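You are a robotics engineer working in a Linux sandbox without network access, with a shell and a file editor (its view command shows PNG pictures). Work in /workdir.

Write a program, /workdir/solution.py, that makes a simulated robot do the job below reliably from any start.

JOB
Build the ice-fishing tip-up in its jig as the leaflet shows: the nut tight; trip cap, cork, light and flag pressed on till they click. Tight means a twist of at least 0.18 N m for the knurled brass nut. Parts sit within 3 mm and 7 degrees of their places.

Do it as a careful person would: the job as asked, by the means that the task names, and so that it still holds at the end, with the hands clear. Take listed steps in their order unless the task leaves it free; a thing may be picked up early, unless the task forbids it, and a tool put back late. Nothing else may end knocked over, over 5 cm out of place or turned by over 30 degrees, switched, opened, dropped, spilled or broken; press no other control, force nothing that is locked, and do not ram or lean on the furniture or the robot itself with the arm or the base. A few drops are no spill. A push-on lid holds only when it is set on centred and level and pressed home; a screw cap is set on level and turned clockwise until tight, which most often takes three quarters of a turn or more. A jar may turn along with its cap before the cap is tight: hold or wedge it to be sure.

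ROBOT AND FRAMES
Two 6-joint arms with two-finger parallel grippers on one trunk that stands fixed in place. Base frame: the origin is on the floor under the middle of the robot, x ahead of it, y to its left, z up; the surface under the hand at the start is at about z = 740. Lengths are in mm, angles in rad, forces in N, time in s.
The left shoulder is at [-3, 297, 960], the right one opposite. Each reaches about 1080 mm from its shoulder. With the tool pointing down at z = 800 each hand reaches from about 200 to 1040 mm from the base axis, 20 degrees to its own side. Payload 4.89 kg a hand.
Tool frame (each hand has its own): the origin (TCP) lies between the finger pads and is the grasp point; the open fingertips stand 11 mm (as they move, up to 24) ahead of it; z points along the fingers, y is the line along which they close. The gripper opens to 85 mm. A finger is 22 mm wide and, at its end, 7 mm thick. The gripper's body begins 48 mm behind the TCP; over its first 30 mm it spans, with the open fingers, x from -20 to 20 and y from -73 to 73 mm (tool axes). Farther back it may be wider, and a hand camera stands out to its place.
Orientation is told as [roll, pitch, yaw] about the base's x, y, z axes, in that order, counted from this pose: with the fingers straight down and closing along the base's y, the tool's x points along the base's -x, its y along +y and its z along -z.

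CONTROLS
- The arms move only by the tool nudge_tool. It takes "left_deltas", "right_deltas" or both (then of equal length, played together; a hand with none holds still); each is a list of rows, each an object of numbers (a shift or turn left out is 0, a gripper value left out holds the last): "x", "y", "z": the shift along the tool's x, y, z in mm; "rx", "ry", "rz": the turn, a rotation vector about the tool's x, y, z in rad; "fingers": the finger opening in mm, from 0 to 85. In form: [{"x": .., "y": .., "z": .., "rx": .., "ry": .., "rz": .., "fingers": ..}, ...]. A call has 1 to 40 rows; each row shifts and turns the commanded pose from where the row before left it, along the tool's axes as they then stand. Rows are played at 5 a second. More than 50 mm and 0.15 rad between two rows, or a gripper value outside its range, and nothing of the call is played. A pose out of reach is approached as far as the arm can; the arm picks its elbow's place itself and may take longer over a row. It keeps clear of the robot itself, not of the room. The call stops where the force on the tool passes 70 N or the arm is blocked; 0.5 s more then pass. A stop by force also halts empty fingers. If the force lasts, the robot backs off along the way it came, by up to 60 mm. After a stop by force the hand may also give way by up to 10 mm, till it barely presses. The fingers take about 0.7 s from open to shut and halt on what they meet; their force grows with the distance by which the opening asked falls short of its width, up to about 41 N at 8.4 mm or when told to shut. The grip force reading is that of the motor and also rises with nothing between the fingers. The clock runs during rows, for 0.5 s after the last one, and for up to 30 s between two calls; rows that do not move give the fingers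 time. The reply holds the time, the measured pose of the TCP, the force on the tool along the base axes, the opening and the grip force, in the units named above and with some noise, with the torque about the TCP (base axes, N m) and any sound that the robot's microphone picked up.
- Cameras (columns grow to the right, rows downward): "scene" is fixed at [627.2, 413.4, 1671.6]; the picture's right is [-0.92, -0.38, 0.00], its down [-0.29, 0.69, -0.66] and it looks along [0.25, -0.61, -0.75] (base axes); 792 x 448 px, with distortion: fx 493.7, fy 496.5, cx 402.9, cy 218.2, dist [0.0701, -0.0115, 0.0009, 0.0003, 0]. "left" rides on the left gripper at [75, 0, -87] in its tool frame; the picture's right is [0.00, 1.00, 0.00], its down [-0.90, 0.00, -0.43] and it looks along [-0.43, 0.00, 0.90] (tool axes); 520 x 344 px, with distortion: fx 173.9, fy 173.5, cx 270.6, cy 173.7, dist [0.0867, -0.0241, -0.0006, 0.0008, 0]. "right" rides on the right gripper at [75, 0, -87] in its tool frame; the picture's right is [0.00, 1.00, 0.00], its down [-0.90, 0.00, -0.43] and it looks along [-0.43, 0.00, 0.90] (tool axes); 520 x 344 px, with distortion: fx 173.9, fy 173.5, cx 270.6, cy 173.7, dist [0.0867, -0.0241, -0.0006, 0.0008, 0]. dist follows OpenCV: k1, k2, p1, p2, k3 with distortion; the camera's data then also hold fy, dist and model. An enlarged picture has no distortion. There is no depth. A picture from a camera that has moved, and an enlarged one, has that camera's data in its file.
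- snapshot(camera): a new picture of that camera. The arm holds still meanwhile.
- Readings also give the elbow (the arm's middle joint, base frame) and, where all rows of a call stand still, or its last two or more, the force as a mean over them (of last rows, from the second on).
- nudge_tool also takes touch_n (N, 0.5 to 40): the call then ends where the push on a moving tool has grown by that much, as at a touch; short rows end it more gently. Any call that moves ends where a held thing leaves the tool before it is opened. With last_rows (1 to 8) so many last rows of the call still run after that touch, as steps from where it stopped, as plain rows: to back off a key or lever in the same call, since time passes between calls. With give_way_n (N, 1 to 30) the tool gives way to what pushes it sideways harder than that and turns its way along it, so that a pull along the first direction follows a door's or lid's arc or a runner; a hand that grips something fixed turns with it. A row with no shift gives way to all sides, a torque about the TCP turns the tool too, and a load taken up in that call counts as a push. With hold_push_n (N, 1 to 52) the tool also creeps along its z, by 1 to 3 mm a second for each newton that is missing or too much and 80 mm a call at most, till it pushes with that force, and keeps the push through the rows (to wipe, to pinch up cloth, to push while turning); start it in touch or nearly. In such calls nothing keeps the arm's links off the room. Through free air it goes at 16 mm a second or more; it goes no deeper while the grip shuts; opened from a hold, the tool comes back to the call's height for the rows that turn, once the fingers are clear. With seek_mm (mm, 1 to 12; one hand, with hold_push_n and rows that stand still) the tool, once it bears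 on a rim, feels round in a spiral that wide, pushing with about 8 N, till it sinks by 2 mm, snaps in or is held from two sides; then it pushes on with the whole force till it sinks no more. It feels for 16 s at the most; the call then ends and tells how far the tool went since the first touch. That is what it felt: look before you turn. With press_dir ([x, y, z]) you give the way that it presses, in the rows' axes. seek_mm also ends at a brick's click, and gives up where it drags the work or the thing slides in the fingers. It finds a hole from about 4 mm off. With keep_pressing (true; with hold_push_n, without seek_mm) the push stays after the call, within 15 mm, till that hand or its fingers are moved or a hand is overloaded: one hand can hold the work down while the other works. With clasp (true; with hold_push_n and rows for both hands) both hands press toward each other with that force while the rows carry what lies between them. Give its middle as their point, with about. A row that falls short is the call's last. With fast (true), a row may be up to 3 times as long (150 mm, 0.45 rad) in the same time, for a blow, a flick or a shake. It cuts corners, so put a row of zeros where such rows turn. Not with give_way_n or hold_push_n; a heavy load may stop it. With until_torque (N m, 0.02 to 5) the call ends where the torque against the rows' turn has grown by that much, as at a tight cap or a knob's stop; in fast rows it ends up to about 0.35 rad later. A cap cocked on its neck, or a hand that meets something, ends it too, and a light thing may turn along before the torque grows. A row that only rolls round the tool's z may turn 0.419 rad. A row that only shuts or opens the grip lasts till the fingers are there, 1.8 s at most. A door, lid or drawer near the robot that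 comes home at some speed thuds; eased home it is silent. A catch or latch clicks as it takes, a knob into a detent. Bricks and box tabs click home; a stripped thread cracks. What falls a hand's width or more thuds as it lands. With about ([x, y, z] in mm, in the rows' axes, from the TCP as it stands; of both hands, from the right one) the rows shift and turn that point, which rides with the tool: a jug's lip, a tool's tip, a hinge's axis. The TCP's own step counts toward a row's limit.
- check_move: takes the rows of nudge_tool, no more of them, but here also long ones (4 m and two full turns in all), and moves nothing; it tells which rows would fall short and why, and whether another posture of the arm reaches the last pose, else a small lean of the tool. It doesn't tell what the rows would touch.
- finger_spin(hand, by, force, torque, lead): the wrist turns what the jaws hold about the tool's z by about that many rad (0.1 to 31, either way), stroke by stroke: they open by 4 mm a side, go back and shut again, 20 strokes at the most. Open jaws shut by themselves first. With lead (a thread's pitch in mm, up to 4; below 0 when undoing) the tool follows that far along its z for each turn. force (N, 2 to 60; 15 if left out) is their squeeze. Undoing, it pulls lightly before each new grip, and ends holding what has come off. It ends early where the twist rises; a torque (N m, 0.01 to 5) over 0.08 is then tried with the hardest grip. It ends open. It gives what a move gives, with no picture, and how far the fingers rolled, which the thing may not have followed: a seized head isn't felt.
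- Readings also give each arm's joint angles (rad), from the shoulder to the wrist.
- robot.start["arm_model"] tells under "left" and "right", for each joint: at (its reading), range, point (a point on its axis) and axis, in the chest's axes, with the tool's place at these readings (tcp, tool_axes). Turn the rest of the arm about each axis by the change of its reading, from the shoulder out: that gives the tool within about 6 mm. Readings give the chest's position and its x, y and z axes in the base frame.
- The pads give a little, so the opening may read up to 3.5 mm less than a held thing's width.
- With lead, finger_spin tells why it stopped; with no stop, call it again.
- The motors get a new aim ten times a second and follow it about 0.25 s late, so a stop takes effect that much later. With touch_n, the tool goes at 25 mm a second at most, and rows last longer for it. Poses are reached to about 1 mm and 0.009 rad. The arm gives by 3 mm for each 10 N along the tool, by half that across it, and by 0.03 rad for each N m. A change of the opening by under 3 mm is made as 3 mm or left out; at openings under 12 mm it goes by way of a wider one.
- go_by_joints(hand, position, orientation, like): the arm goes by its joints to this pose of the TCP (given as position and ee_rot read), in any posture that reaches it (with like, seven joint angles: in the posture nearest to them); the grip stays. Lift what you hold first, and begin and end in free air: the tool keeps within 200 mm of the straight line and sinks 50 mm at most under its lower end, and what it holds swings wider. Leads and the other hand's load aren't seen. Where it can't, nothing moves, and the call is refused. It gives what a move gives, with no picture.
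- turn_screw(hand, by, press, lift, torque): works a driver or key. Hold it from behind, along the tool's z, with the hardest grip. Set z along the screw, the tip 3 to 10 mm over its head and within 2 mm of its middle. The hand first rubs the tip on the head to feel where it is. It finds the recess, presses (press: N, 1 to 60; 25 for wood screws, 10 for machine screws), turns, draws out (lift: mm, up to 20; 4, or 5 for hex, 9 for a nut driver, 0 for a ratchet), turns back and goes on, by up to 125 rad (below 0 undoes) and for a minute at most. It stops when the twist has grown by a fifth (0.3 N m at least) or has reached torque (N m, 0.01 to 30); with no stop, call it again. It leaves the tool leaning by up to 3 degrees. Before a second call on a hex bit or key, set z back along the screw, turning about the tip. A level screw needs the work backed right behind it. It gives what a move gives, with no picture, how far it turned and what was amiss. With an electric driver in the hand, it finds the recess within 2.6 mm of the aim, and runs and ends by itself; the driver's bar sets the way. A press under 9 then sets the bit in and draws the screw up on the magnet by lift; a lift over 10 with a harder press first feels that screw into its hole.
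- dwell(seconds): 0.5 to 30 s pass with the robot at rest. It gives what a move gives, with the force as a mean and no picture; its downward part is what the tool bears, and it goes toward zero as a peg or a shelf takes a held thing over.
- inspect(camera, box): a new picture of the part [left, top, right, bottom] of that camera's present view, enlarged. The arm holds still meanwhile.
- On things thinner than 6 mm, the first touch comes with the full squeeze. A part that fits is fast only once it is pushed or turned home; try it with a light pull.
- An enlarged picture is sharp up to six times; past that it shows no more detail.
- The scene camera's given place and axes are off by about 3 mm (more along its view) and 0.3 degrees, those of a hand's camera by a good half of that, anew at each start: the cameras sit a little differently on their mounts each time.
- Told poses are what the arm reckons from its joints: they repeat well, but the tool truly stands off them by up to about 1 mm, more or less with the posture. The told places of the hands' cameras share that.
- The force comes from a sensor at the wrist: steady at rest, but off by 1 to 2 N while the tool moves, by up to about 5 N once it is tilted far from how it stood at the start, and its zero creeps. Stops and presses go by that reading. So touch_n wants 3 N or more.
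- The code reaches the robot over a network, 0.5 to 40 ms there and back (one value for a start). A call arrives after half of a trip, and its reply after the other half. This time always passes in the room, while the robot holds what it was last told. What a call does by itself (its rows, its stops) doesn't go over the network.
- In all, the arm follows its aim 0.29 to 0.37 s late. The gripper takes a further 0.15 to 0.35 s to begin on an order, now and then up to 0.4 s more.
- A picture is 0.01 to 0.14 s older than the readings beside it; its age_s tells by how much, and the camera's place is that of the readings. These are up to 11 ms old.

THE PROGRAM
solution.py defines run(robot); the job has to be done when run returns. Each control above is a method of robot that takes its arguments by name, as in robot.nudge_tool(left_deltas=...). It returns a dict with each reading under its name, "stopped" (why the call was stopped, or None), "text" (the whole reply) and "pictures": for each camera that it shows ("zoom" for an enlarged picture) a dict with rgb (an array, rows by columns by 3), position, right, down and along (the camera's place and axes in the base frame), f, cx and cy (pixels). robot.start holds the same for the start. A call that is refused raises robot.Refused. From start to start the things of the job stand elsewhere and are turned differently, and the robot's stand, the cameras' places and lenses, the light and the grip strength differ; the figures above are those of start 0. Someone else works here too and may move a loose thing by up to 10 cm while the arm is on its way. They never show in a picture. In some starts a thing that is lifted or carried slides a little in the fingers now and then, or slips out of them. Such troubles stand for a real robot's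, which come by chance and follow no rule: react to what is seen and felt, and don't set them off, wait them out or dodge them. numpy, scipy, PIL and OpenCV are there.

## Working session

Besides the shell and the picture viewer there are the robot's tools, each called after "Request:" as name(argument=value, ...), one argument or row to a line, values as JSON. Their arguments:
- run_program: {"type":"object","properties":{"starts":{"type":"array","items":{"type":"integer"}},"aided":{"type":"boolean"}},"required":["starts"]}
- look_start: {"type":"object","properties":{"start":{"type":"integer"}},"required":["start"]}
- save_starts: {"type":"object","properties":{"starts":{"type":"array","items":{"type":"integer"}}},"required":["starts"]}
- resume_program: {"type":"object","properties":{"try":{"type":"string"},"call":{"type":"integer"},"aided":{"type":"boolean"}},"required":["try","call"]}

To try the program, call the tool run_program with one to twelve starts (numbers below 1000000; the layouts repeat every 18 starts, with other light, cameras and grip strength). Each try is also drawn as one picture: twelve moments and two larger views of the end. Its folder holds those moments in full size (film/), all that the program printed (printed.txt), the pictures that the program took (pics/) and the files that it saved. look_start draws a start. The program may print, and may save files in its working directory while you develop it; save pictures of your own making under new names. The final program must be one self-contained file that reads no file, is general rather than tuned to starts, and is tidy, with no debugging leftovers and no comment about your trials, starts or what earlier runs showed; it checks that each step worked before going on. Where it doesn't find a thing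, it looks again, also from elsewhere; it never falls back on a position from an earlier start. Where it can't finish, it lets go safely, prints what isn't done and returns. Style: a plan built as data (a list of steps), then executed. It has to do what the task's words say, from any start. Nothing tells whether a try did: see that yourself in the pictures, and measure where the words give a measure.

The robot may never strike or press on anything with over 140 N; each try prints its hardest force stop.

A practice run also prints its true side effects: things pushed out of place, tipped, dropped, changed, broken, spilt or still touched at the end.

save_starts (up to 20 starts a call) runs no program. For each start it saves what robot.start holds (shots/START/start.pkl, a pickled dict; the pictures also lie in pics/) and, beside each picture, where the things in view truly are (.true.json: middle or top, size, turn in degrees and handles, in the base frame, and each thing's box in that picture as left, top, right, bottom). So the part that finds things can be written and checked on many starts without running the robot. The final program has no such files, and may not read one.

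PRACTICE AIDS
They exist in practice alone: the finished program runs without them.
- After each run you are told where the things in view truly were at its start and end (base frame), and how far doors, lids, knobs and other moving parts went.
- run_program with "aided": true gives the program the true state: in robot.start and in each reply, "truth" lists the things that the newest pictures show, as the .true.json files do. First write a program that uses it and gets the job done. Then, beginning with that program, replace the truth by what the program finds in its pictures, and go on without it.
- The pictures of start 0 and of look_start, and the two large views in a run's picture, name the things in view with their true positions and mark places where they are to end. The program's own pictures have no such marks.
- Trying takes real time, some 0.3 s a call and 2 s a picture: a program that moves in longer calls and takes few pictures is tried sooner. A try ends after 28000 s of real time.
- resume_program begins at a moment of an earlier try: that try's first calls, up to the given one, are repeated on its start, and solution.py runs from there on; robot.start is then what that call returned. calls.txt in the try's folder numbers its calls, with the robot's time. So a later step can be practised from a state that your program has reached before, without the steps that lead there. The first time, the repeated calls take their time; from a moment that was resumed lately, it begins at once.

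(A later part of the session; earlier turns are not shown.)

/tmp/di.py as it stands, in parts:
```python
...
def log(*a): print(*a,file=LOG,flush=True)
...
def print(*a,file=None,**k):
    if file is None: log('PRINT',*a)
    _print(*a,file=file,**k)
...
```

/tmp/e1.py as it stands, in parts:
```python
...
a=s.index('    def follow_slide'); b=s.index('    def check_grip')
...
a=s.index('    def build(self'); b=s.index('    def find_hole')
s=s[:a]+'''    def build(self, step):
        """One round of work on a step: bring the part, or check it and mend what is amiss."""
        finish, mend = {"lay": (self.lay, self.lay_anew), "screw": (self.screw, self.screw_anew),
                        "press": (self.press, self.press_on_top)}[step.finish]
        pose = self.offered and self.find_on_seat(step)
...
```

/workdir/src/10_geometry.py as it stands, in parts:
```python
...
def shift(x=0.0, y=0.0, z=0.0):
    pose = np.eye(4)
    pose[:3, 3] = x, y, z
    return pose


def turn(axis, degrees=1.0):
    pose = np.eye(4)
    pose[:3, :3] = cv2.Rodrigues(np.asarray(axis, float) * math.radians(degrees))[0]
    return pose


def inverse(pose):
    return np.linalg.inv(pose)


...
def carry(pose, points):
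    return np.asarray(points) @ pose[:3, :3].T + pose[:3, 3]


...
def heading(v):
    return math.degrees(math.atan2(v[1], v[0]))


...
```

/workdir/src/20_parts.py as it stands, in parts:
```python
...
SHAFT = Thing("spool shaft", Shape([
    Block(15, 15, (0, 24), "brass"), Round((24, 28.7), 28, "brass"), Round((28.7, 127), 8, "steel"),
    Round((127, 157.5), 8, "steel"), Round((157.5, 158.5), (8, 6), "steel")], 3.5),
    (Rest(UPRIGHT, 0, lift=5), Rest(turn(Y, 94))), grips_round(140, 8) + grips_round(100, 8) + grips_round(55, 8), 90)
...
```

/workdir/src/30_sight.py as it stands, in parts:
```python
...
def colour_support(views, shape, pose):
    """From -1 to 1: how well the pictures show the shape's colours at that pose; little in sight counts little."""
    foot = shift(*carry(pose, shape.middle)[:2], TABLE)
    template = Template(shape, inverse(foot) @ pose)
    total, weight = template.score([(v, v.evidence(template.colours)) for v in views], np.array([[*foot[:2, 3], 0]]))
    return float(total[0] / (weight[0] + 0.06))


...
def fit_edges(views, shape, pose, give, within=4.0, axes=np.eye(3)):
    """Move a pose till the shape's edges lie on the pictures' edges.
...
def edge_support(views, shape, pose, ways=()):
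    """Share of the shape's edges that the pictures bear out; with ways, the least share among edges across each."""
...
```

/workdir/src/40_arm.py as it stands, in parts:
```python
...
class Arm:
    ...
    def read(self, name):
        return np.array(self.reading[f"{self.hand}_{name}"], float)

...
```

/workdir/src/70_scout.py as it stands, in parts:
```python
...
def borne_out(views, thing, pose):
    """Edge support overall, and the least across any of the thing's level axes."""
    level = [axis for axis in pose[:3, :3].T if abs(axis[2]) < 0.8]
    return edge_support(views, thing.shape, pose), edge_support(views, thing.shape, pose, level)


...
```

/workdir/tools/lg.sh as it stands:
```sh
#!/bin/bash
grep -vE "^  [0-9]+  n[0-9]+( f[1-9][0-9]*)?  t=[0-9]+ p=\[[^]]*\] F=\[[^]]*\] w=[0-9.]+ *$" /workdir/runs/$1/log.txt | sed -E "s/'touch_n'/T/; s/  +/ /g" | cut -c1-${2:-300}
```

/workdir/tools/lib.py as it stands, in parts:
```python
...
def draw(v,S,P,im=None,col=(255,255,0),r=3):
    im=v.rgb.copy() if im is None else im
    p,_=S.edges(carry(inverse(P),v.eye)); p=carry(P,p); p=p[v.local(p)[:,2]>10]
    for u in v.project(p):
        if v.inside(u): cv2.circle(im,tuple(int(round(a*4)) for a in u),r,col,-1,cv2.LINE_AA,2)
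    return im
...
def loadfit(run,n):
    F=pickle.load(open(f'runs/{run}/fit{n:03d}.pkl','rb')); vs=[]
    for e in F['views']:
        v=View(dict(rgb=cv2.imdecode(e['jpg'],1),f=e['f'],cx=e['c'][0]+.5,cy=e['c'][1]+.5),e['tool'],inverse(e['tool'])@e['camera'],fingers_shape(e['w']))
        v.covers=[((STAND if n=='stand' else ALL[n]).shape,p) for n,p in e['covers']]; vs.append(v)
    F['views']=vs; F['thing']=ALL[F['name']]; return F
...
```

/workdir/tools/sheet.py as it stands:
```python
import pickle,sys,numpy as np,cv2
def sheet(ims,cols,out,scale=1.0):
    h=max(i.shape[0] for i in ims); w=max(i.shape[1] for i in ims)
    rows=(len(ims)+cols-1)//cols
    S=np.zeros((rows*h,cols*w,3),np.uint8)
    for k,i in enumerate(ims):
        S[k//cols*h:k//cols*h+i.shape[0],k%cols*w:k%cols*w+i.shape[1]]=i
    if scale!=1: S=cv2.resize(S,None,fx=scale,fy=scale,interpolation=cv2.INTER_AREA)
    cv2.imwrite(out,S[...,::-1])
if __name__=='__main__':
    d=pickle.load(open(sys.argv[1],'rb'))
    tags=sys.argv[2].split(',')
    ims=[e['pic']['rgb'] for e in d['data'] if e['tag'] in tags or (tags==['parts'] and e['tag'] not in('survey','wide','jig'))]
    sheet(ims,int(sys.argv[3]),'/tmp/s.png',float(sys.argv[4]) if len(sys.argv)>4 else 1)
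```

```bash
cd /workdir && cat > /tmp/t1.py <<'E'
exec(open('/workdir/tools/lib.py').read())
ims=[]
for n in (9,11,23,26):
    F=loadfit('020_start13',n); vs=F['views']; S=SHAFT.shape; P=F['out']; t=time.time()
    res=[]
    for roll in (0,22,45,68):
      for dz in (-3,0,3):
        for w in (4,8):
            Q=fit_edges(vs,S,shift(z=dz)@P@turn(Z,roll),np.array([8,8,8,12,12,12.]),w)
            res.append((borne_out(vs,SHAFT,Q),colour_support(vs,S,Q),roll,dz,w,Q))
    res.sort(key=lambda r:-sum(r[0]))
    print(n,len(vs),time.time()-t)
    for r in res[:4]: print('  ',np.round(r[0],2),round(r[1],2),r[2:5],r[5][:3,3],r[5][2,:3],carry(r[5],S.middle))
    ims.append(np.hstack([cv2.resize(draw(v,S,res[0][5]),(640,424),interpolation=cv2.INTER_AREA) for v in vs]))
cv2.imwrite('/tmp/a.jpg',np.vstack(ims[1:3])[:,:,::-1])
E
python3 /tmp/t1.py; cat src/10_geometry.py | sed -n '95,275p'
```

```text
9 2 4.081584215164185
   [0.53 0.52] 0.17 (22, -3, 4) [ 883.62 -311.7   764.44] [-0.94  0.3  -0.15] [ 951.55 -272.64  752.6 ]
   [0.53 0.52] 0.17 (22, 3, 8) [ 883.62 -311.69  764.39] [-0.94  0.3  -0.15] [ 951.56 -272.63  752.63]
   [0.53 0.52] 0.17 (45, 0, 8) [ 883.62 -311.7   764.43] [-0.94  0.31 -0.15] [ 951.55 -272.63  752.6 ]
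   [0.53 0.51] 0.17 (22, 3, 4) [ 883.63 -311.69  764.45] [-0.94  0.3  -0.15] [ 951.56 -272.63  752.59]
11 2 4.528167247772217
   [0.57 0.49] -0.06 (45, 0, 8) [ 882.9  -312.45  762.31] [-0.98  0.14 -0.12] [ 950.91 -272.92  752.65]
   [0.57 0.48] -0.06 (45, 3, 8) [ 882.82 -312.5   762.47] [-0.98  0.13 -0.12] [ 950.82 -272.97  752.75]
   [0.56 0.47] -0.06 (45, -3, 8) [ 882.82 -312.5   762.33] [-0.98  0.14 -0.12] [ 950.83 -272.96  752.67]
   [0.55 0.48] -0.06 (22, 0, 4) [ 882.77 -312.5   763.02] [-0.99  0.11 -0.13] [ 950.75 -273.    753.05]
23 2 3.51045298576355
   [0.52 0.52] 0.18 (0, -3, 8) [ 883.32 -312.67  762.32] [-0.99  0.1  -0.13] [ 951.18 -273.13  751.73]
   [0.53 0.49] 0.19 (45, 3, 8) [ 883.23 -311.96  764.39] [-0.93  0.33 -0.15] [ 951.17 -272.98  752.37]
   [0.53 0.48] 0.16 (22, -3, 4) [ 883.2  -311.91  764.53] [-0.94  0.3  -0.15] [ 951.15 -272.97  752.41]
   [0.51 0.49] 0.16 (0, 0, 8) [ 883.31 -312.63  762.34] [-0.99  0.09 -0.13] [ 951.19 -273.13  751.75]
26 2 3.450490713119507
   [0.5  0.49] 0.07 (0, 3, 8) [ 883.41 -312.56  761.58] [-0.98  0.14 -0.13] [ 951.35 -272.97  751.71]
   [0.5  0.49] 0.07 (0, 0, 8) [ 883.42 -312.56  761.56] [-0.98  0.14 -0.13] [ 951.36 -272.96  751.7 ]
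   [0.5  0.49] 0.07 (0, -3, 8) [ 883.38 -312.55  761.43] [-0.98  0.14 -0.12] [ 951.33 -272.95  751.64]
   [0.5  0.49] 0.07 (22, -3, 8) [ 883.43 -312.57  761.57] [-0.98  0.14 -0.13] [ 951.36 -272.95  751.71]

def slab(start, ray, half):
    """Stretch of each ray that lies within +-half, for every coordinate."""
    ray = np.where(np.abs(ray) < 1e-9, 1e-9, ray)
    a, b = (-half - start) / ray, (half - start) / ray
    return np.minimum(a, b), np.maximum(a, b)


def outside(excess):
    """Signed distance from the amounts by which a point exceeds each extent."""
    return np.sqrt(sum(np.maximum(e, 0) ** 2 for e in excess)) + np.minimum(np.maximum.reduce(excess), 0)


class Block:
    """A box given by its ranges in x, y and z."""

    def __init__(self, x, y, z, colour=None, pose=np.eye(4)):
        spans = np.array([(-s / 2, s / 2) if np.isscalar(s) else sorted(s) for s in (x, y, z)], float)
        self.half = (spans[:, 1] - spans[:, 0]) / 2
        self.pose = pose @ shift(*spans.mean(axis=1))
        self.colour = colour

    def distance(self, p):
        return outside([np.abs(p[..., i]) - self.half[i] for i in range(3)])

    def crossing(self, start, ray, shrink):
        near, far = slab(start, ray, np.maximum(self.half - shrink, 0.05))
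        return near.max(axis=1), far.min(axis=1)

    def hull(self):
        return np.array(list(itertools.product((-1, 1), repeat=3))) * self.half

    def creases(self, step):
        for i in range(3):
            along = spaced(-self.half[i], self.half[i], step)
            for corner in self.hull():
                if corner[i] > 0:
                    points = np.tile(corner, (len(along), 1))
                    points[:, i] = along
                    yield points, np.tile(np.eye(3)[i], (len(along), 1))

    def contours(self, eye, step):
        return []

    def faces(self, step):
        for i, side in itertools.product(range(3), (-1, 1)):
            axes = [[side * h] if k == i else spaced(-h, h, step) for k, h in enumerate(self.half)]
            points = np.array(list(itertools.product(*axes)))
            yield points, np.tile(side * np.eye(3)[i], (len(points), 1))


class Round:
    """A cylinder or cone along z, with diameters at its two ends and maybe a bore."""

    def __init__(self, z, diameter, colour=None, bore=0.0, pose=np.eye(4)):
        self.radii = np.broadcast_to(diameter, 2) / 2
        self.half = (z[1] - z[0]) / 2
        self.pose = pose @ shift(z=z[0] + self.half)
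        self.colour, self.bore = colour, bore / 2

    def radius(self, z):
        return np.interp(z, (-self.half, self.half), self.radii)

    @staticmethod
    def circle(radius, z, step):
        a = spaced(0, 2 * math.pi, min(step / radius, 0.8))
        out = np.stack([np.cos(a), np.sin(a), 0 * a], axis=1)
        return out * radius + Z * z, out

    def distance(self, p):
        return outside([np.hypot(p[..., 0], p[..., 1]) - self.radii.max(), np.abs(p[..., 2]) - self.half])

    def crossing(self, start, ray, shrink):
        radius = self.radii.mean() - max(shrink, np.ptp(self.radii) / 2)
        a = np.maximum((ray[:, :2] ** 2).sum(axis=1), 1e-9)
        middle = -(start[:, :2] * ray[:, :2]).sum(axis=1) / a
        square = middle ** 2 - ((start[:, :2] ** 2).sum(axis=1) - radius ** 2) / a
        reach = np.where(square > 0, np.sqrt(np.abs(square)), -1)
        near, far = slab(start[:, 2], ray[:, 2], max(self.half - shrink, 0.01))
        return np.maximum(near, middle - reach), np.minimum(far, middle + reach)

    def hull(self):
        return np.vstack([self.circle(r, z, 0.3 * r)[0] for r, z in zip(self.radii, (-self.half, self.half))])

    def creases(self, step):
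        for radius, z in zip(self.radii, (-self.half, self.half)):
            for r in (radius, self.bore) if self.bore else (radius,):
                points, out = self.circle(r, z, step)
                yield points, np.cross(Z, out)

    def contours(self, eye, step):
        slope = (self.radii[1] - self.radii[0]) / (2 * self.half)
        cosine = (self.radii.mean() + slope * eye[2]) / max(math.hypot(*eye[:2]), 1e-6)
        if abs(cosine) < 1 and self.half > 1:
            z = spaced(-self.half, self.half, step)
            for side in (-1, 1):
                a = math.atan2(eye[1], eye[0]) + side * math.acos(cosine)
                out = np.array([math.cos(a), math.sin(a), 0])
                yield np.outer(self.radius(z), out) + np.outer(z, Z), np.tile(unit(Z + slope * out), (len(z), 1))

    def faces(self, step):
        if self.half > 0.2:
            for z in spaced(-self.half, self.half, step):
                yield self.circle(self.radius(z), z, step)
        for radius, side in zip(self.radii, (-1, 1)):
            for r in spaced(self.bore, radius, step):
                points, _ = self.circle(r, side * self.half, step)
                yield points, np.tile(side * Z, (len(points), 1))


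class Shape:
    """A union of solids; step is the spacing of the points that stand for it."""

    def __init__(self, solids, step):
        self.solids, self.step = solids, step
        self.local = [inverse(s.pose) for s in solids]
        self.hull = np.vstack([carry(s.pose, s.hull()) for s in solids])
        self.middle = (self.hull.min(axis=0) + self.hull.max(axis=0)) / 2
        self.half = np.ptp(self.hull, axis=0) / 2
        self.radius = np.linalg.norm(self.hull - self.middle, axis=1).max()

    def distance(self, points):
        return np.minimum.reduce([s.distance(carry(t, points)) for s, t in zip(self.solids, self.local)])

    def nearest(self, points, far):
        """Distance of the nearest point, or far if that is less."""
        points = points[(np.abs(points - self.middle) < self.half + far).all(axis=1)]
        return min(far, self.distance(points).min()) if len(points) else far

    def hides(self, points, eye, shrink=0.35):
        """Which points the shape covers for an eye; all in the shape's frame."""
        hidden = np.zeros(len(points), bool)
        rays = eye - points
        share = np.clip(((self.middle - points) * rays).sum(axis=1) / (rays ** 2).sum(axis=1), 0, 1)
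        if not (np.linalg.norm(points + share[:, None] * rays - self.middle, axis=1) < self.radius).any():
            return hidden
        for solid, local in zip(self.solids, self.local):
            start = carry(local, points)
            near, far = solid.crossing(start, carry(local, eye) - start, shrink)
            hidden |= np.maximum(near, 1e-3) < np.minimum(far, 1)
        return hidden

    def gather(self, pieces_of):
        """Points, their directions and their solids' numbers, over all solids."""
        pieces = [(carry(s.pose, p), d @ s.pose[:3, :3].T, np.full(len(p), i))
                  for i, s in enumerate(self.solids) for p, d in pieces_of(s, self.local[i])]
        pieces.append((np.empty((0, 3)), np.empty((0, 3)), np.empty(0, int)))
        return [np.concatenate(column) for column in zip(*pieces)]

    @cached_property
    def creases(self):
        return self.gather(lambda s, _: s.creases(self.step / 2))

    @cached_property
    def skin(self):
        points, normals, owner = self.gather(lambda s, _: s.faces(self.step))
        bare = self.distance(points + 0.3 * normals) > -0.05 - 0.5 * self.taper
        return points[bare], normals[bare], owner[bare]

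    @cached_property
    def taper(self):
        return 2 * max([np.ptp(s.radii) for s in self.solids if isinstance(s, Round)], default=0)

    @cached_property
    def cloud(self):
        return np.vstack([self.skin[0], self.creases[0][::2], self.hull])

    def edges(self, eye):
        """Points and tangents of the edges that an eye sees."""
        contours = self.gather(lambda s, local: s.contours(carry(local, eye), self.step / 2))
        points, tangents = (np.vstack([self.creases[i], contours[i]]) for i in (0, 1))
        seen = ~self.hides(points, eye)
        return points[seen], tangents[seen]


def gap(one, other, far):
    """Distance between two (shape, pose) pairs, or far if that is less."""
    (shape, pose), (other_shape, other_pose) = one, other
    relative = inverse(other_pose) @ pose
    far = other_shape.nearest(carry(relative, shape.cloud), far)
    return far if far < 0 else shape.nearest(carry(inverse(relative), other_shape.cloud), far)
```

```bash
cd /workdir && for d in runs/01[4-9]_* runs/020_*; do f=$d/log.txt; [ -f $f ] || continue; grep -nE "left the tool|slipped out|thud" $f | cut -c1-150 | while read l; do n=${l%%:*}; part=$(head -$n $f | grep '^> take' | tail -1 | cut -c8-60); echo "$(basename $d) [$part] ${l#*:}" | sed -E 's/F=\[[^]]*\]//; s/; the comm.*//; s/ +/ /g' | cut -c1-210; done; done
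```

```text
014_start0 [knurled brass nut cost 0.6 w28 tilt 8/7 slide 0.0 goa] 251 n18 t=511 p=[971.5, -385.9, 833.0] w=0.0 stopped in row 1: the held thing left the tool
014_start1 [green strike light cost 1.7 w6 tilt 15/15 slide 0.0 g] 49 n20 t=116 p=[840.8, -356.4, 923.6] w=22.3 stopped in row 4: the held thing left the tool
014_start12 [green strike light cost 4.2 w6 skew tilt 15/15 slide ] 56 n7 t=131 p=[843.3, -315.0, 807.7] w=0.0 stopped in row 5: the held thing left the tool
014_start12 [green strike light cost 4.2 w6 skew tilt 15/15 slide ] PRINT Setback: the green strike light has slipped out.
015_start4 [line spool cost 1.7 w58 tilt 30/30 slide 4.0 goal [ 8] 79 n7 t=166 p=[780.3, -445.2, 823.8] w=46.9 stopped in row 7: the held thing left the tool
015_start4 [line spool cost 1.7 w58 tilt 30/30 slide 4.0 goal [ 8] PRINT Setback: the line spool has slipped out.
015_start4 [knurled brass nut cost 1.0 w28 tilt 0/0 slide 0.0 goa] 256 n7 t=550 p=[809.2, -468.8, 824.1] w=0.0 stopped in row 7: the held thing left the tool
015_start4 [knurled brass nut cost 1.0 w28 tilt 0/0 slide 0.0 goa] PRINT Setback: the knurled brass nut has slipped out.
015_start4 [black trip cap cost 2.3 w68 tilt 0/0 slide 0.0 goal [] 361 n1 t=896 p=[890.4, -286.2, 927.4] w=35.6 stopped in row 1: the held thing left the tool
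015_start4 [black trip cap cost 2.3 w68 tilt 0/0 slide 0.0 goal [] PRINT Setback: the black trip cap has slipped out.
018_start15 [knurled brass nut cost 0.8 w28 tilt 23/23 slide 0.0 g] 252 n7 t=567 p=[997.8, -593.9, 826.3] w=0.0 stopped in row 7: the held thing left the tool
018_start15 [knurled brass nut cost 0.8 w28 tilt 23/23 slide 0.0 g] PRINT Setback: the knurled brass nut has slipped out.
018_start16 [orange flag stick cost 0.8 w22 tilt 1/0 slide 0.0 goa] 235 n7 t=497 p=[790.5, -221.5, 824.4] w=0.0 stopped in row 7: the held thing left the tool
018_start16 [orange flag stick cost 0.8 w22 tilt 1/0 slide 0.0 goa] PRINT Setback: the orange flag stick has slipped out.
020_start13 [spool shaft cost 0.1 w8 tilt 0/0 slide 0.0 goal [ 890] 74 n8 t=176 p=[909.8, -458.7, 924.9] w=0.0 stopped in row 8: the held thing left the tool
020_start2 [spool shaft cost 0.1 w8 tilt 0/0 slide 0.0 goal [ 890] 72 n7 t=173 p=[910.1, -460.3, 954.7] w=0.0 stopped in row 7: the held thing left the tool
020_start2 [spool shaft cost 0.1 w8 tilt 0/0 slide 0.0 goal [ 890] PRINT Setback: the spool shaft has slipped out.
```

```bash
cd /workdir && bash tools/lg.sh 018_start15 200 | awk '/STEP 11/,0' | head -50; cat tools/tp.sh
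```

```text
STEP 11 red signal flag call 409
FIT 64 hole stick moved [-0. -1.2 0.1] [-0. 0.1 -0. ] edge 0.90/0.73 at [ 890.7 -234.7 850.4] err [-0.3 0.1 -0.8] yaw 179.7/180.0 
> locate red signal flag [1094s]
FIT 65 confirm flag moved [-0.2 -0.3 -0.3] [-0.1 -0.4 -0.3] edge 0.78/0.59 at [ 968.2 -558.7 751.4] err [-1. -0.7 -0.8] 
> take red signal flag cost 2.9 w12 tilt 6/5 slide 0.0 goal [ 824.9 -594.7 752.8] [1103s]
FIT 66 hover flag moved [ 0.2 0.1 -0.1] [ 0.1 -1. 0.1] edge 0.38/0.21 at [ 968.2 -558.7 751.2] err [-0.8 -0.6 -0.9] 
 421 n11 {T: 7.0} t=1039 p=[946.7, -676.1, 765.2] F=[-0.4, 0.5, 1.6] w=27.6 
 426 n1 f0 t=1044 p=[946.9, -677.0, 766.3] F=[-0.6, 0.7, 0.6] w=12.0 
> set_down [1115s]
 429 n6 {T: 5.0} t=1052 p=[741.4, -509.0, 778.4] F=[-0.5, 0.2, 0.2] w=12.0 
 lower [10] from [ 0.8 -0.1 32. ] lean [0.1 0.2 0.2] height 9.9
 430 n16 {T: 3.5} t=1056 p=[741.4, -508.6, 766.4] F=[-1.0, 0.5, 1.5] w=12.0 stopped in row 15: TOUCH
 lower [-6. 3.5] from [0.7 0.1 9.9] lean [0.1 0.2 0.3] height -2.1
 432 n5 {T: 10.0} t=1060 p=[741.0, -508.2, 827.0] F=[-1.3, 0.6, -0.3] w=22.3 
> locate red signal flag [1125s]
FIT 67 confirm flag moved [-0.2 -0.7 -0.2] [-0.3 0.4 -0.1] edge 0.82/0.63 at [ 824.7 -595.6 752.4] err [-1.1 0.7 0. ] 
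> take red signal flag cost 2.8 w21 tilt 45/48 slide 0.0 goal [ 785.7 -234.4 856.8] [1130s]
FIT 68 hover flag moved [ 0.2 0.1 -0.8] [-0.2 0.2 0. ] edge 0.47/0.45 at [ 824.9 -595.5 751.5] err [-0.9 0.7 -0.8] 
 441 n11 {T: 7.0} t=1077 p=[794.3, -563.5, 765.9] F=[-1.8, 1.4, 0.5] w=37.7 
 446 n1 f0 t=1081 p=[794.0, -563.3, 764.8] F=[-1.3, 1.3, 0.9] w=20.9 
FIT 69 learn flag moved [-0.2 -0.5 -0.2] [ 0.1 0.2 -0.4] edge 0.88/0.69 at [ 825.1 -595.2 751.4] err [-0.8 0.9 0.4] misread [-0.1 -0. 0.1] None
> enter [1140s]
FIT 70 slide flag moved [-1.2 0.4 -0.9] [ 0.1 -1.2 0.1] edge 0.41/0.22 at [ 786.8 -236.3 882.9] err [ 2.2 -15.8 3.7] 
 453 n13 {T: 5.0} t=1093 p=[787.7, -247.7, 913.5] F=[0.3, 1.3, -0.8] w=20.9 stopped in row 11: TOUCH
 lower [6] from [-0.4 0. 18.2] lean [-0.2 0.2 -0.2] height 12.8
FIT 71 slide flag moved [-1.1 0.1 0.1] [0.1 0.8 0. ] edge 0.44/0.33 at [ 785.1 -234.1 880.5] err [ 3. -16.5 2.4] 
 457 n12 {T: 5.0} t=1098 p=[787.7, -247.0, 913.4] F=[0.2, 1.1, -0.7] w=20.9 stopped in row 11: TOUCH
 lower [6] from [ 0.5 0.3 18. ] lean [ 0. 0.3 -0.1] height 11.6
> feel [1156s]
 458 n2 {'hold_push_n': 8, 'press_dir': [-0.74, 0.0, 0.67], 'seek_mm': 4} t=1109 p=[786.7, -242.8, 906.3] F=[-1.1, 0.7, -1.0] w=20.9 the right tool went since the first touch: [-1.0, 4.1, -6.7] stoppe
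 459 n22 {T: 14.0} t=1111 p=[786.5, -242.9, 905.9] F=[-0.6, 1.6, 0.0] w=20.9 stopped in row 8: TOUCH
 lower [-17.4 14. ] from [-1.8 4.9 4.6] lean [ 0.4 0.8 -0.3] height 4.2
 460 n30 {T: 22.0} t=1114 p=[786.8, -242.4, 905.0] F=[-2.7, 0.4, 1.9] w=20.9 stopped in row 12: TOUCH
 lower [-25.8 22. ] from [-1.9 4.9 4.2] lean [ 0.5 0.7 -0.2] height 3.4
 461 n40 {T: 32.0} t=1118 p=[786.5, -242.4, 903.4] F=[-4.4, -0.3, 4.4] w=20.9 stopped in row 17: TOUCH
 lower [-36.6 32. ] from [-2. 5.6 3.4] lean [ 0.7 1.2 -0.2] height 1.9
 463 n6 {T: 10.0} t=1122 p=[794.8, -285.3, 943.1] F=[0.0, 0.9, -1.6] w=31.7 
FIT 72 seat flag moved [-2.2 3.2 0.1] [-0.7 -0.5 -8.5] edge 0.92/0.57 at [ 783.9 -234.9 857.1] err [-0.2 -0. -0.3] yaw 171.2/171.0 askew True fastened False
FIT 73 hole stick moved [-1. -0.1 -0.3] [-0. -0.2 0.1] edge 0.81/0.62 at [ 889.7 -234.8 850.1] err [-0.3 0. -1. ] yaw 179.9/-180.0 
> locate red signal flag [1215s]
FIT 74 confirm flag moved [-0.1 -0.2 0.2] [-0.1 -0.1 -0. ] edge 0.91/0.54 at [ 783.8 -235.3 857.3] err [-0.3 -0.3 -0.1] 
> take red signal flag cost 1.0 w21 tilt 30/31 slide 0.0 goal [ 784.7 -234.6 856.2] [1223s]
FIT 75 hover flag moved [-0. 0. 0.] [-0.1 -0. -0.1] edge 0.90/0.49 at [ 783.8 -235.3 857.3] err [-0.3 -0.2 -0.1] 
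 480 n11 {T: 7.0} t=1159 p=[787.5, -238.8, 901.7] F=[-0.9, 0.3, -1.2] w=37.7 
 483 n1 f0 t=1162 p=[787.0, -238.5, 902.3] F=[1.2, 1.8, -0.7] w=20.9 
FIT 76 learn flag moved [ 0.1 -0.5 0. ] [-0.1 0.2 -0.6] edge 0.90/0.64 at [ 783.6 -234.9 857.3] err [-0.6 0.6 -0.1] misread [ 0.5 -0.1 -0.4] None
> enter [1235s]
FIT 77 slide flag moved [ 0.1 -0.2 -0.2] [ 0.1 -0.2 0. ] edge 0.91/0.60 at [ 785.1 -234.7 882.6] err [-0.4 0.3 1.1] 
 489 n13 {T: 5.0} t=1169 p=[789.1, -237.8, 906.5] F=[-1.2, 0.3, -1.1] w=20.9 
 lower [6] from [ 0.1 0.1 18. ] lean [ 0.1 -0.3 0.1] height 5.7
export OMP_NUM_THREADS=1 OPENBLAS_NUM_THREADS=1; (python tools/tplan.py 0 1 2 3 4 5 6 7 8 > /tmp/a.txt & python tools/tplan.py 9 10 11 12 13 14 15 16 17 > /tmp/b.txt; wait); cat /tmp/a.txt /tmp/b.txt | sed -E 's/ s0//g'
```

```bash
cd /workdir && python3 -c "
import cv2,numpy as np
cv2.imwrite('/tmp/a.jpg',np.hstack([cv2.imread(f'runs/018_start15/fit0{n}.jpg') for n in (69,70,77)]))"
```

```text
(no output)
```

View /tmp/a.jpg

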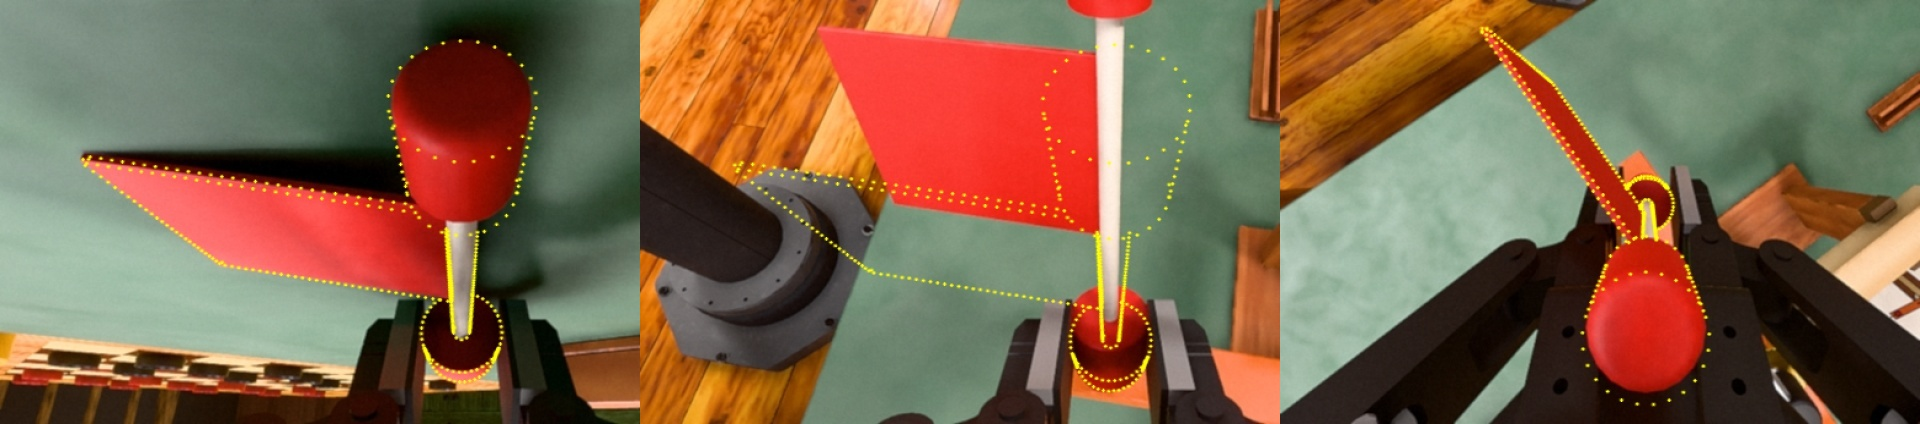

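```bash
cd /workdir && bash tools/lg.sh 018_start16 200 | awk '/STEP 8/,/STEP 9/' | head -50
```

```text
STEP 8 black trip cap call 321
> locate black trip cap [941s]
FIT 48 confirm cap moved [-1.1 -0.8 -0.7] [-0. -0. -0.2] edge 0.75/0.49 at [ 670.1 -506.6 739.5] err [ 0.1 -0.6 -0.6] 
> take black trip cap cost 1.2 w16 tilt 0/0 slide 0.0 goal [ 889.6 -285.4 894. ] [946s]
FIT 49 hover cap moved [-0.1 0. 0. ] [-0. -0.1 0. ] edge 0.95/0.74 at [ 669.9 -506.6 739.5] err [-0.1 -0.6 -0.6] 
 329 n11 {T: 7.0} t=809 p=[669.3, -506.0, 764.3] F=[0.7, 0.0, 0.4] w=32.0 
 331 n1 f0 t=811 p=[669.8, -506.9, 764.3] F=[0.3, 0.2, 0.5] w=15.6 
FIT 50 learn cap moved [-0.1 -0.4 -0. ] [-0. -0.1 -0.1] edge 0.80/0.62 at [ 669.4 -506.7 739.5] err [-0.6 -0.6 -0.6] misread [ 0.3 -0.1 -0.3] None
> enter [952s]
FIT 51 slide cap moved [-0.8 0. 1.4] [-0. 1.6 0. ] edge 0.71/0.63 at [ 890. -285. 914.3] err [ 0.1 -0. -0.8] 
 338 n12 {T: 5.0} t=822 p=[889.3, -285.3, 921.8] F=[0.9, 0.2, -0.3] w=15.6 
 lower [1] from [ 0.5 -0.2 12.8] lean [ 0.2 -0. -0.2] height 1.6
 339 n22 {T: 14.0} t=825 p=[889.4, -285.2, 920.0] F=[1.4, 0.6, 0.8] w=15.6 heard: snap stopped in row 9: TOUCH
 lower [-20.4 14. ] from [0.6 0. 1.6] lean [ 0.2 -0. -0.2] height -0.2
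 341 n5 {T: 10.0} t=829 p=[888.4, -285.5, 979.9] F=[0.3, 0.1, -0.3] w=25.6 
FIT 52 seat cap moved [-0.3 -0.3 -0.3] [ 0.1 -0.2 2.4] edge 0.79/0.75 at [ 889.4 -285.7 893.7] err [-0.7 -0.7 -1.5] yaw 2.4/-176.0 askew False fastened True
STEP 9 hook cork call 346
```

```bash
cd /workdir && python3 -c "
import cv2,numpy as np
cv2.imwrite('/tmp/a.jpg',np.hstack([cv2.imread(f'runs/018_start16/fit0{n}.jpg')[:,:640] for n in (50,51,52)]))"; cat > /tmp/t2.py <<'E'
exec(open('/workdir/tools/lib.py').read())
import re
for d in sorted(glob.glob('runs/01[589]_*')+glob.glob('runs/020_*')):
    L=open(d+'/log.txt').read()
    for m in re.finditer(r'FIT (\d+) (slide|learn) (cap|flag)',L):
        try: F=loadfit(d[5:],int(m[1]))
        except Exception as e: continue
        vs,S,P=F['views'],F['thing'].shape,F['out']; ax=P[:3,:3]
        if 'e' : 
            r=[]
            for y in (0,-5,5,-10,10):
                Q=fit_edges(vs,S,P@turn(Z,y),np.array([.5,.5,.5,.5,.5,4]),3,ax); r.append((edge_support(vs,S,Q)+0.04*(y==0),heading((inverse(P)@Q)[:3,0])))
            b=max(r)
            print(d[5:],m[1],m[2],m[3],'%.2f -> %.2f yaw %.1f'%(edge_support(vs,S,P),*b))
E
python3 /tmp/t2.py | column -c 200
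```

```text
bash: column: command not found
Exception ignored on flushing sys.stdout:
BrokenPipeError: [Errno 32] Broken pipe
```

View /tmp/a.jpg

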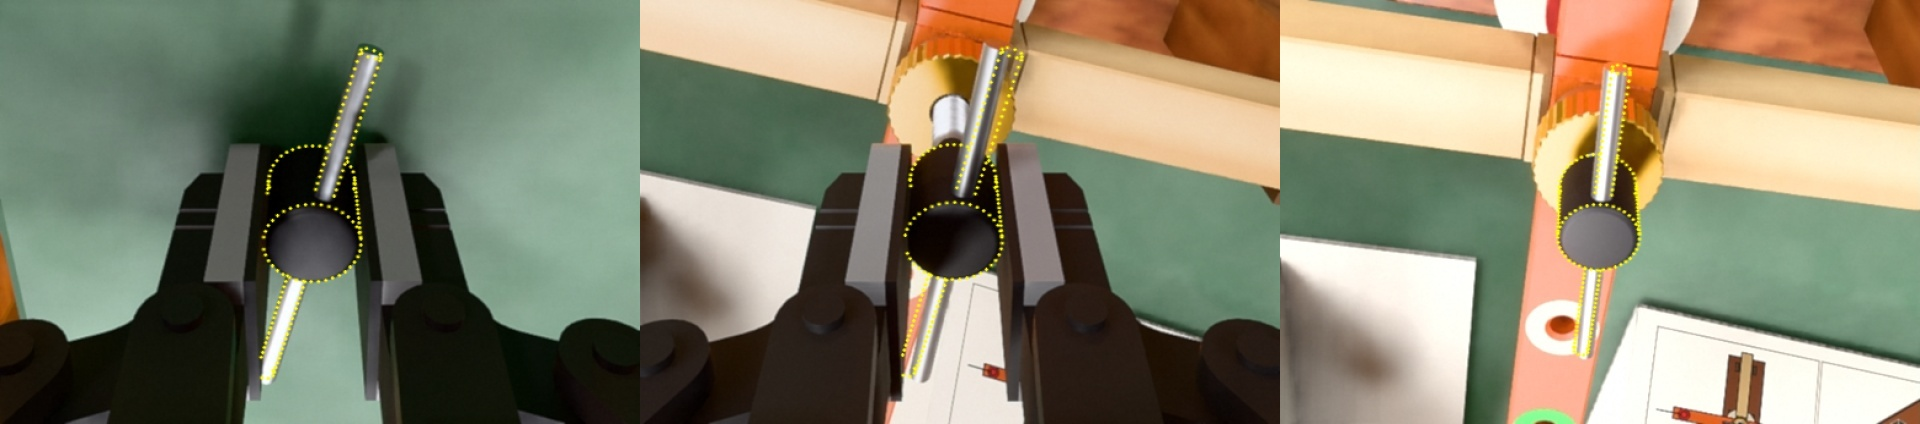

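```bash
cd /workdir && python3 /tmp/t2.py | paste - - - 
```

```text
015_start0 45 learn cap 0.80 -> 0.81 yaw 0.1	015_start0 46 slide cap 0.66 -> 0.86 yaw -2.1	015_start10 45 learn cap 0.82 -> 0.88 yaw 0.0
015_start10 46 slide cap 0.69 -> 0.88 yaw 2.0	015_start10 74 learn flag 0.93 -> 0.98 yaw 0.1	015_start10 75 slide flag 0.93 -> 0.97 yaw -0.0
015_start14 50 learn cap 0.67 -> 0.70 yaw 0.0	015_start14 51 slide cap 0.67 -> 0.91 yaw 1.3	015_start2 47 learn cap 0.77 -> 0.85 yaw -1.5
015_start2 48 slide cap 0.73 -> 0.86 yaw 5.2	015_start2 65 learn flag 0.83 -> 0.99 yaw 2.2	015_start2 66 slide flag 0.86 -> 0.99 yaw 1.2
015_start3 50 learn cap 0.08 -> 0.21 yaw 6.4	015_start3 53 learn cap 0.17 -> 0.34 yaw 6.3	015_start3 56 learn cap 0.50 -> 0.54 yaw 0.0
015_start3 57 slide cap 0.94 -> 0.98 yaw 0.2	015_start3 76 learn flag 0.76 -> 0.86 yaw 1.1	015_start3 77 slide flag 0.79 -> 0.83 yaw -0.1
015_start4 63 learn cap 0.80 -> 0.91 yaw 0.6	015_start4 64 slide cap 0.60 -> 0.85 yaw 12.8	015_start4 85 learn flag 0.87 -> 0.90 yaw -0.5
015_start4 86 slide flag 0.90 -> 0.97 yaw 0.4	015_start4 87 slide flag 0.87 -> 0.91 yaw 0.2	015_start6 88 learn cap 0.66 -> 0.83 yaw -0.3
015_start6 89 slide cap 0.76 -> 0.83 yaw -0.1	015_start6 109 learn flag 0.83 -> 0.93 yaw 0.1	015_start6 110 slide flag 0.94 -> 0.97 yaw 0.1
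015_start7 49 learn cap 0.78 -> 0.83 yaw 0.0	015_start7 50 slide cap 0.91 -> 0.95 yaw -0.1	015_start7 71 learn flag 0.93 -> 0.98 yaw 0.1
015_start7 72 slide flag 0.93 -> 0.97 yaw -0.1	018_start0 51 learn cap 0.66 -> 0.81 yaw 2.2	018_start0 52 slide cap 0.84 -> 0.90 yaw -0.2
018_start0 53 slide cap 0.89 -> 0.93 yaw 0.1	018_start0 72 learn flag 0.77 -> 0.81 yaw -0.6	018_start0 73 slide flag 0.96 -> 1.03 yaw 0.0
018_start11 46 learn cap 0.73 -> 0.85 yaw -1.0	018_start11 47 slide cap 0.74 -> 0.94 yaw -1.6	018_start11 67 learn flag 0.87 -> 1.00 yaw 1.2
018_start11 68 slide flag 0.94 -> 0.98 yaw 0.6	018_start13 45 learn cap 0.75 -> 0.82 yaw -0.0	018_start13 46 slide cap 0.72 -> 0.76 yaw -0.7
018_start13 66 learn flag 0.93 -> 0.97 yaw -0.1	018_start13 67 slide flag 0.92 -> 0.97 yaw -0.1	018_start14 53 learn cap 0.61 -> 0.66 yaw 0.0
018_start14 54 slide cap 0.87 -> 0.91 yaw 0.1	018_start15 47 learn cap 0.81 -> 0.85 yaw -0.0	018_start15 48 slide cap 0.74 -> 0.81 yaw 2.4
018_start15 69 learn flag 0.87 -> 0.91 yaw 0.4	018_start15 70 slide flag 0.42 -> 0.46 yaw 0.3	018_start15 71 slide flag 0.45 -> 0.51 yaw -0.5
018_start15 76 learn flag 0.89 -> 0.95 yaw 0.3	018_start15 77 slide flag 0.91 -> 0.95 yaw 0.1	018_start16 50 learn cap 0.79 -> 0.87 yaw 0.5
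018_start16 51 slide cap 0.73 -> 0.87 yaw 5.2	018_start16 72 learn flag 0.85 -> 0.90 yaw 0.4	018_start16 73 slide flag 0.93 -> 0.96 yaw 0.2
018_start17 45 learn cap 0.71 -> 0.79 yaw 0.0	018_start17 46 slide cap 0.72 -> 0.85 yaw -0.7	018_start17 87 learn flag 0.91 -> 0.95 yaw -0.1
018_start17 88 slide flag 0.92 -> 0.96 yaw 0.2	018_start17 89 slide flag 0.91 -> 0.95 yaw 0.2	018_start5 45 learn cap 0.82 -> 0.90 yaw 0.7
018_start5 46 slide cap 0.84 -> 0.87 yaw 0.3	018_start5 72 learn flag 0.88 -> 0.93 yaw -0.2	018_start5 73 slide flag 0.94 -> 0.97 yaw 0.5
018_start5 79 learn flag 0.91 -> 0.96 yaw -0.0	018_start5 80 slide flag 0.48 -> 0.52 yaw -4.6	018_start5 81 slide flag 0.63 -> 0.95 yaw 6.8
018_start5 82 slide flag 0.20 -> 0.23 yaw 0.5	018_start8 45 learn cap 0.88 -> 0.94 yaw -0.3	018_start8 46 slide cap 0.69 -> 0.88 yaw 0.5
018_start8 66 learn flag 0.92 -> 0.99 yaw 1.2	018_start8 67 slide flag 0.92 -> 0.98 yaw 0.8	018_start9 43 learn cap 0.80 -> 0.84 yaw -0.2
018_start9 44 slide cap 0.73 -> 0.85 yaw -0.4	018_start9 63 learn flag 0.73 -> 0.82 yaw -2.0	018_start9 64 slide flag 0.87 -> 0.94 yaw 0.6
020_start2 71 learn cap 0.77 -> 0.80 yaw 1.1	020_start2 72 slide cap 0.79 -> 0.92 yaw -1.2	
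```

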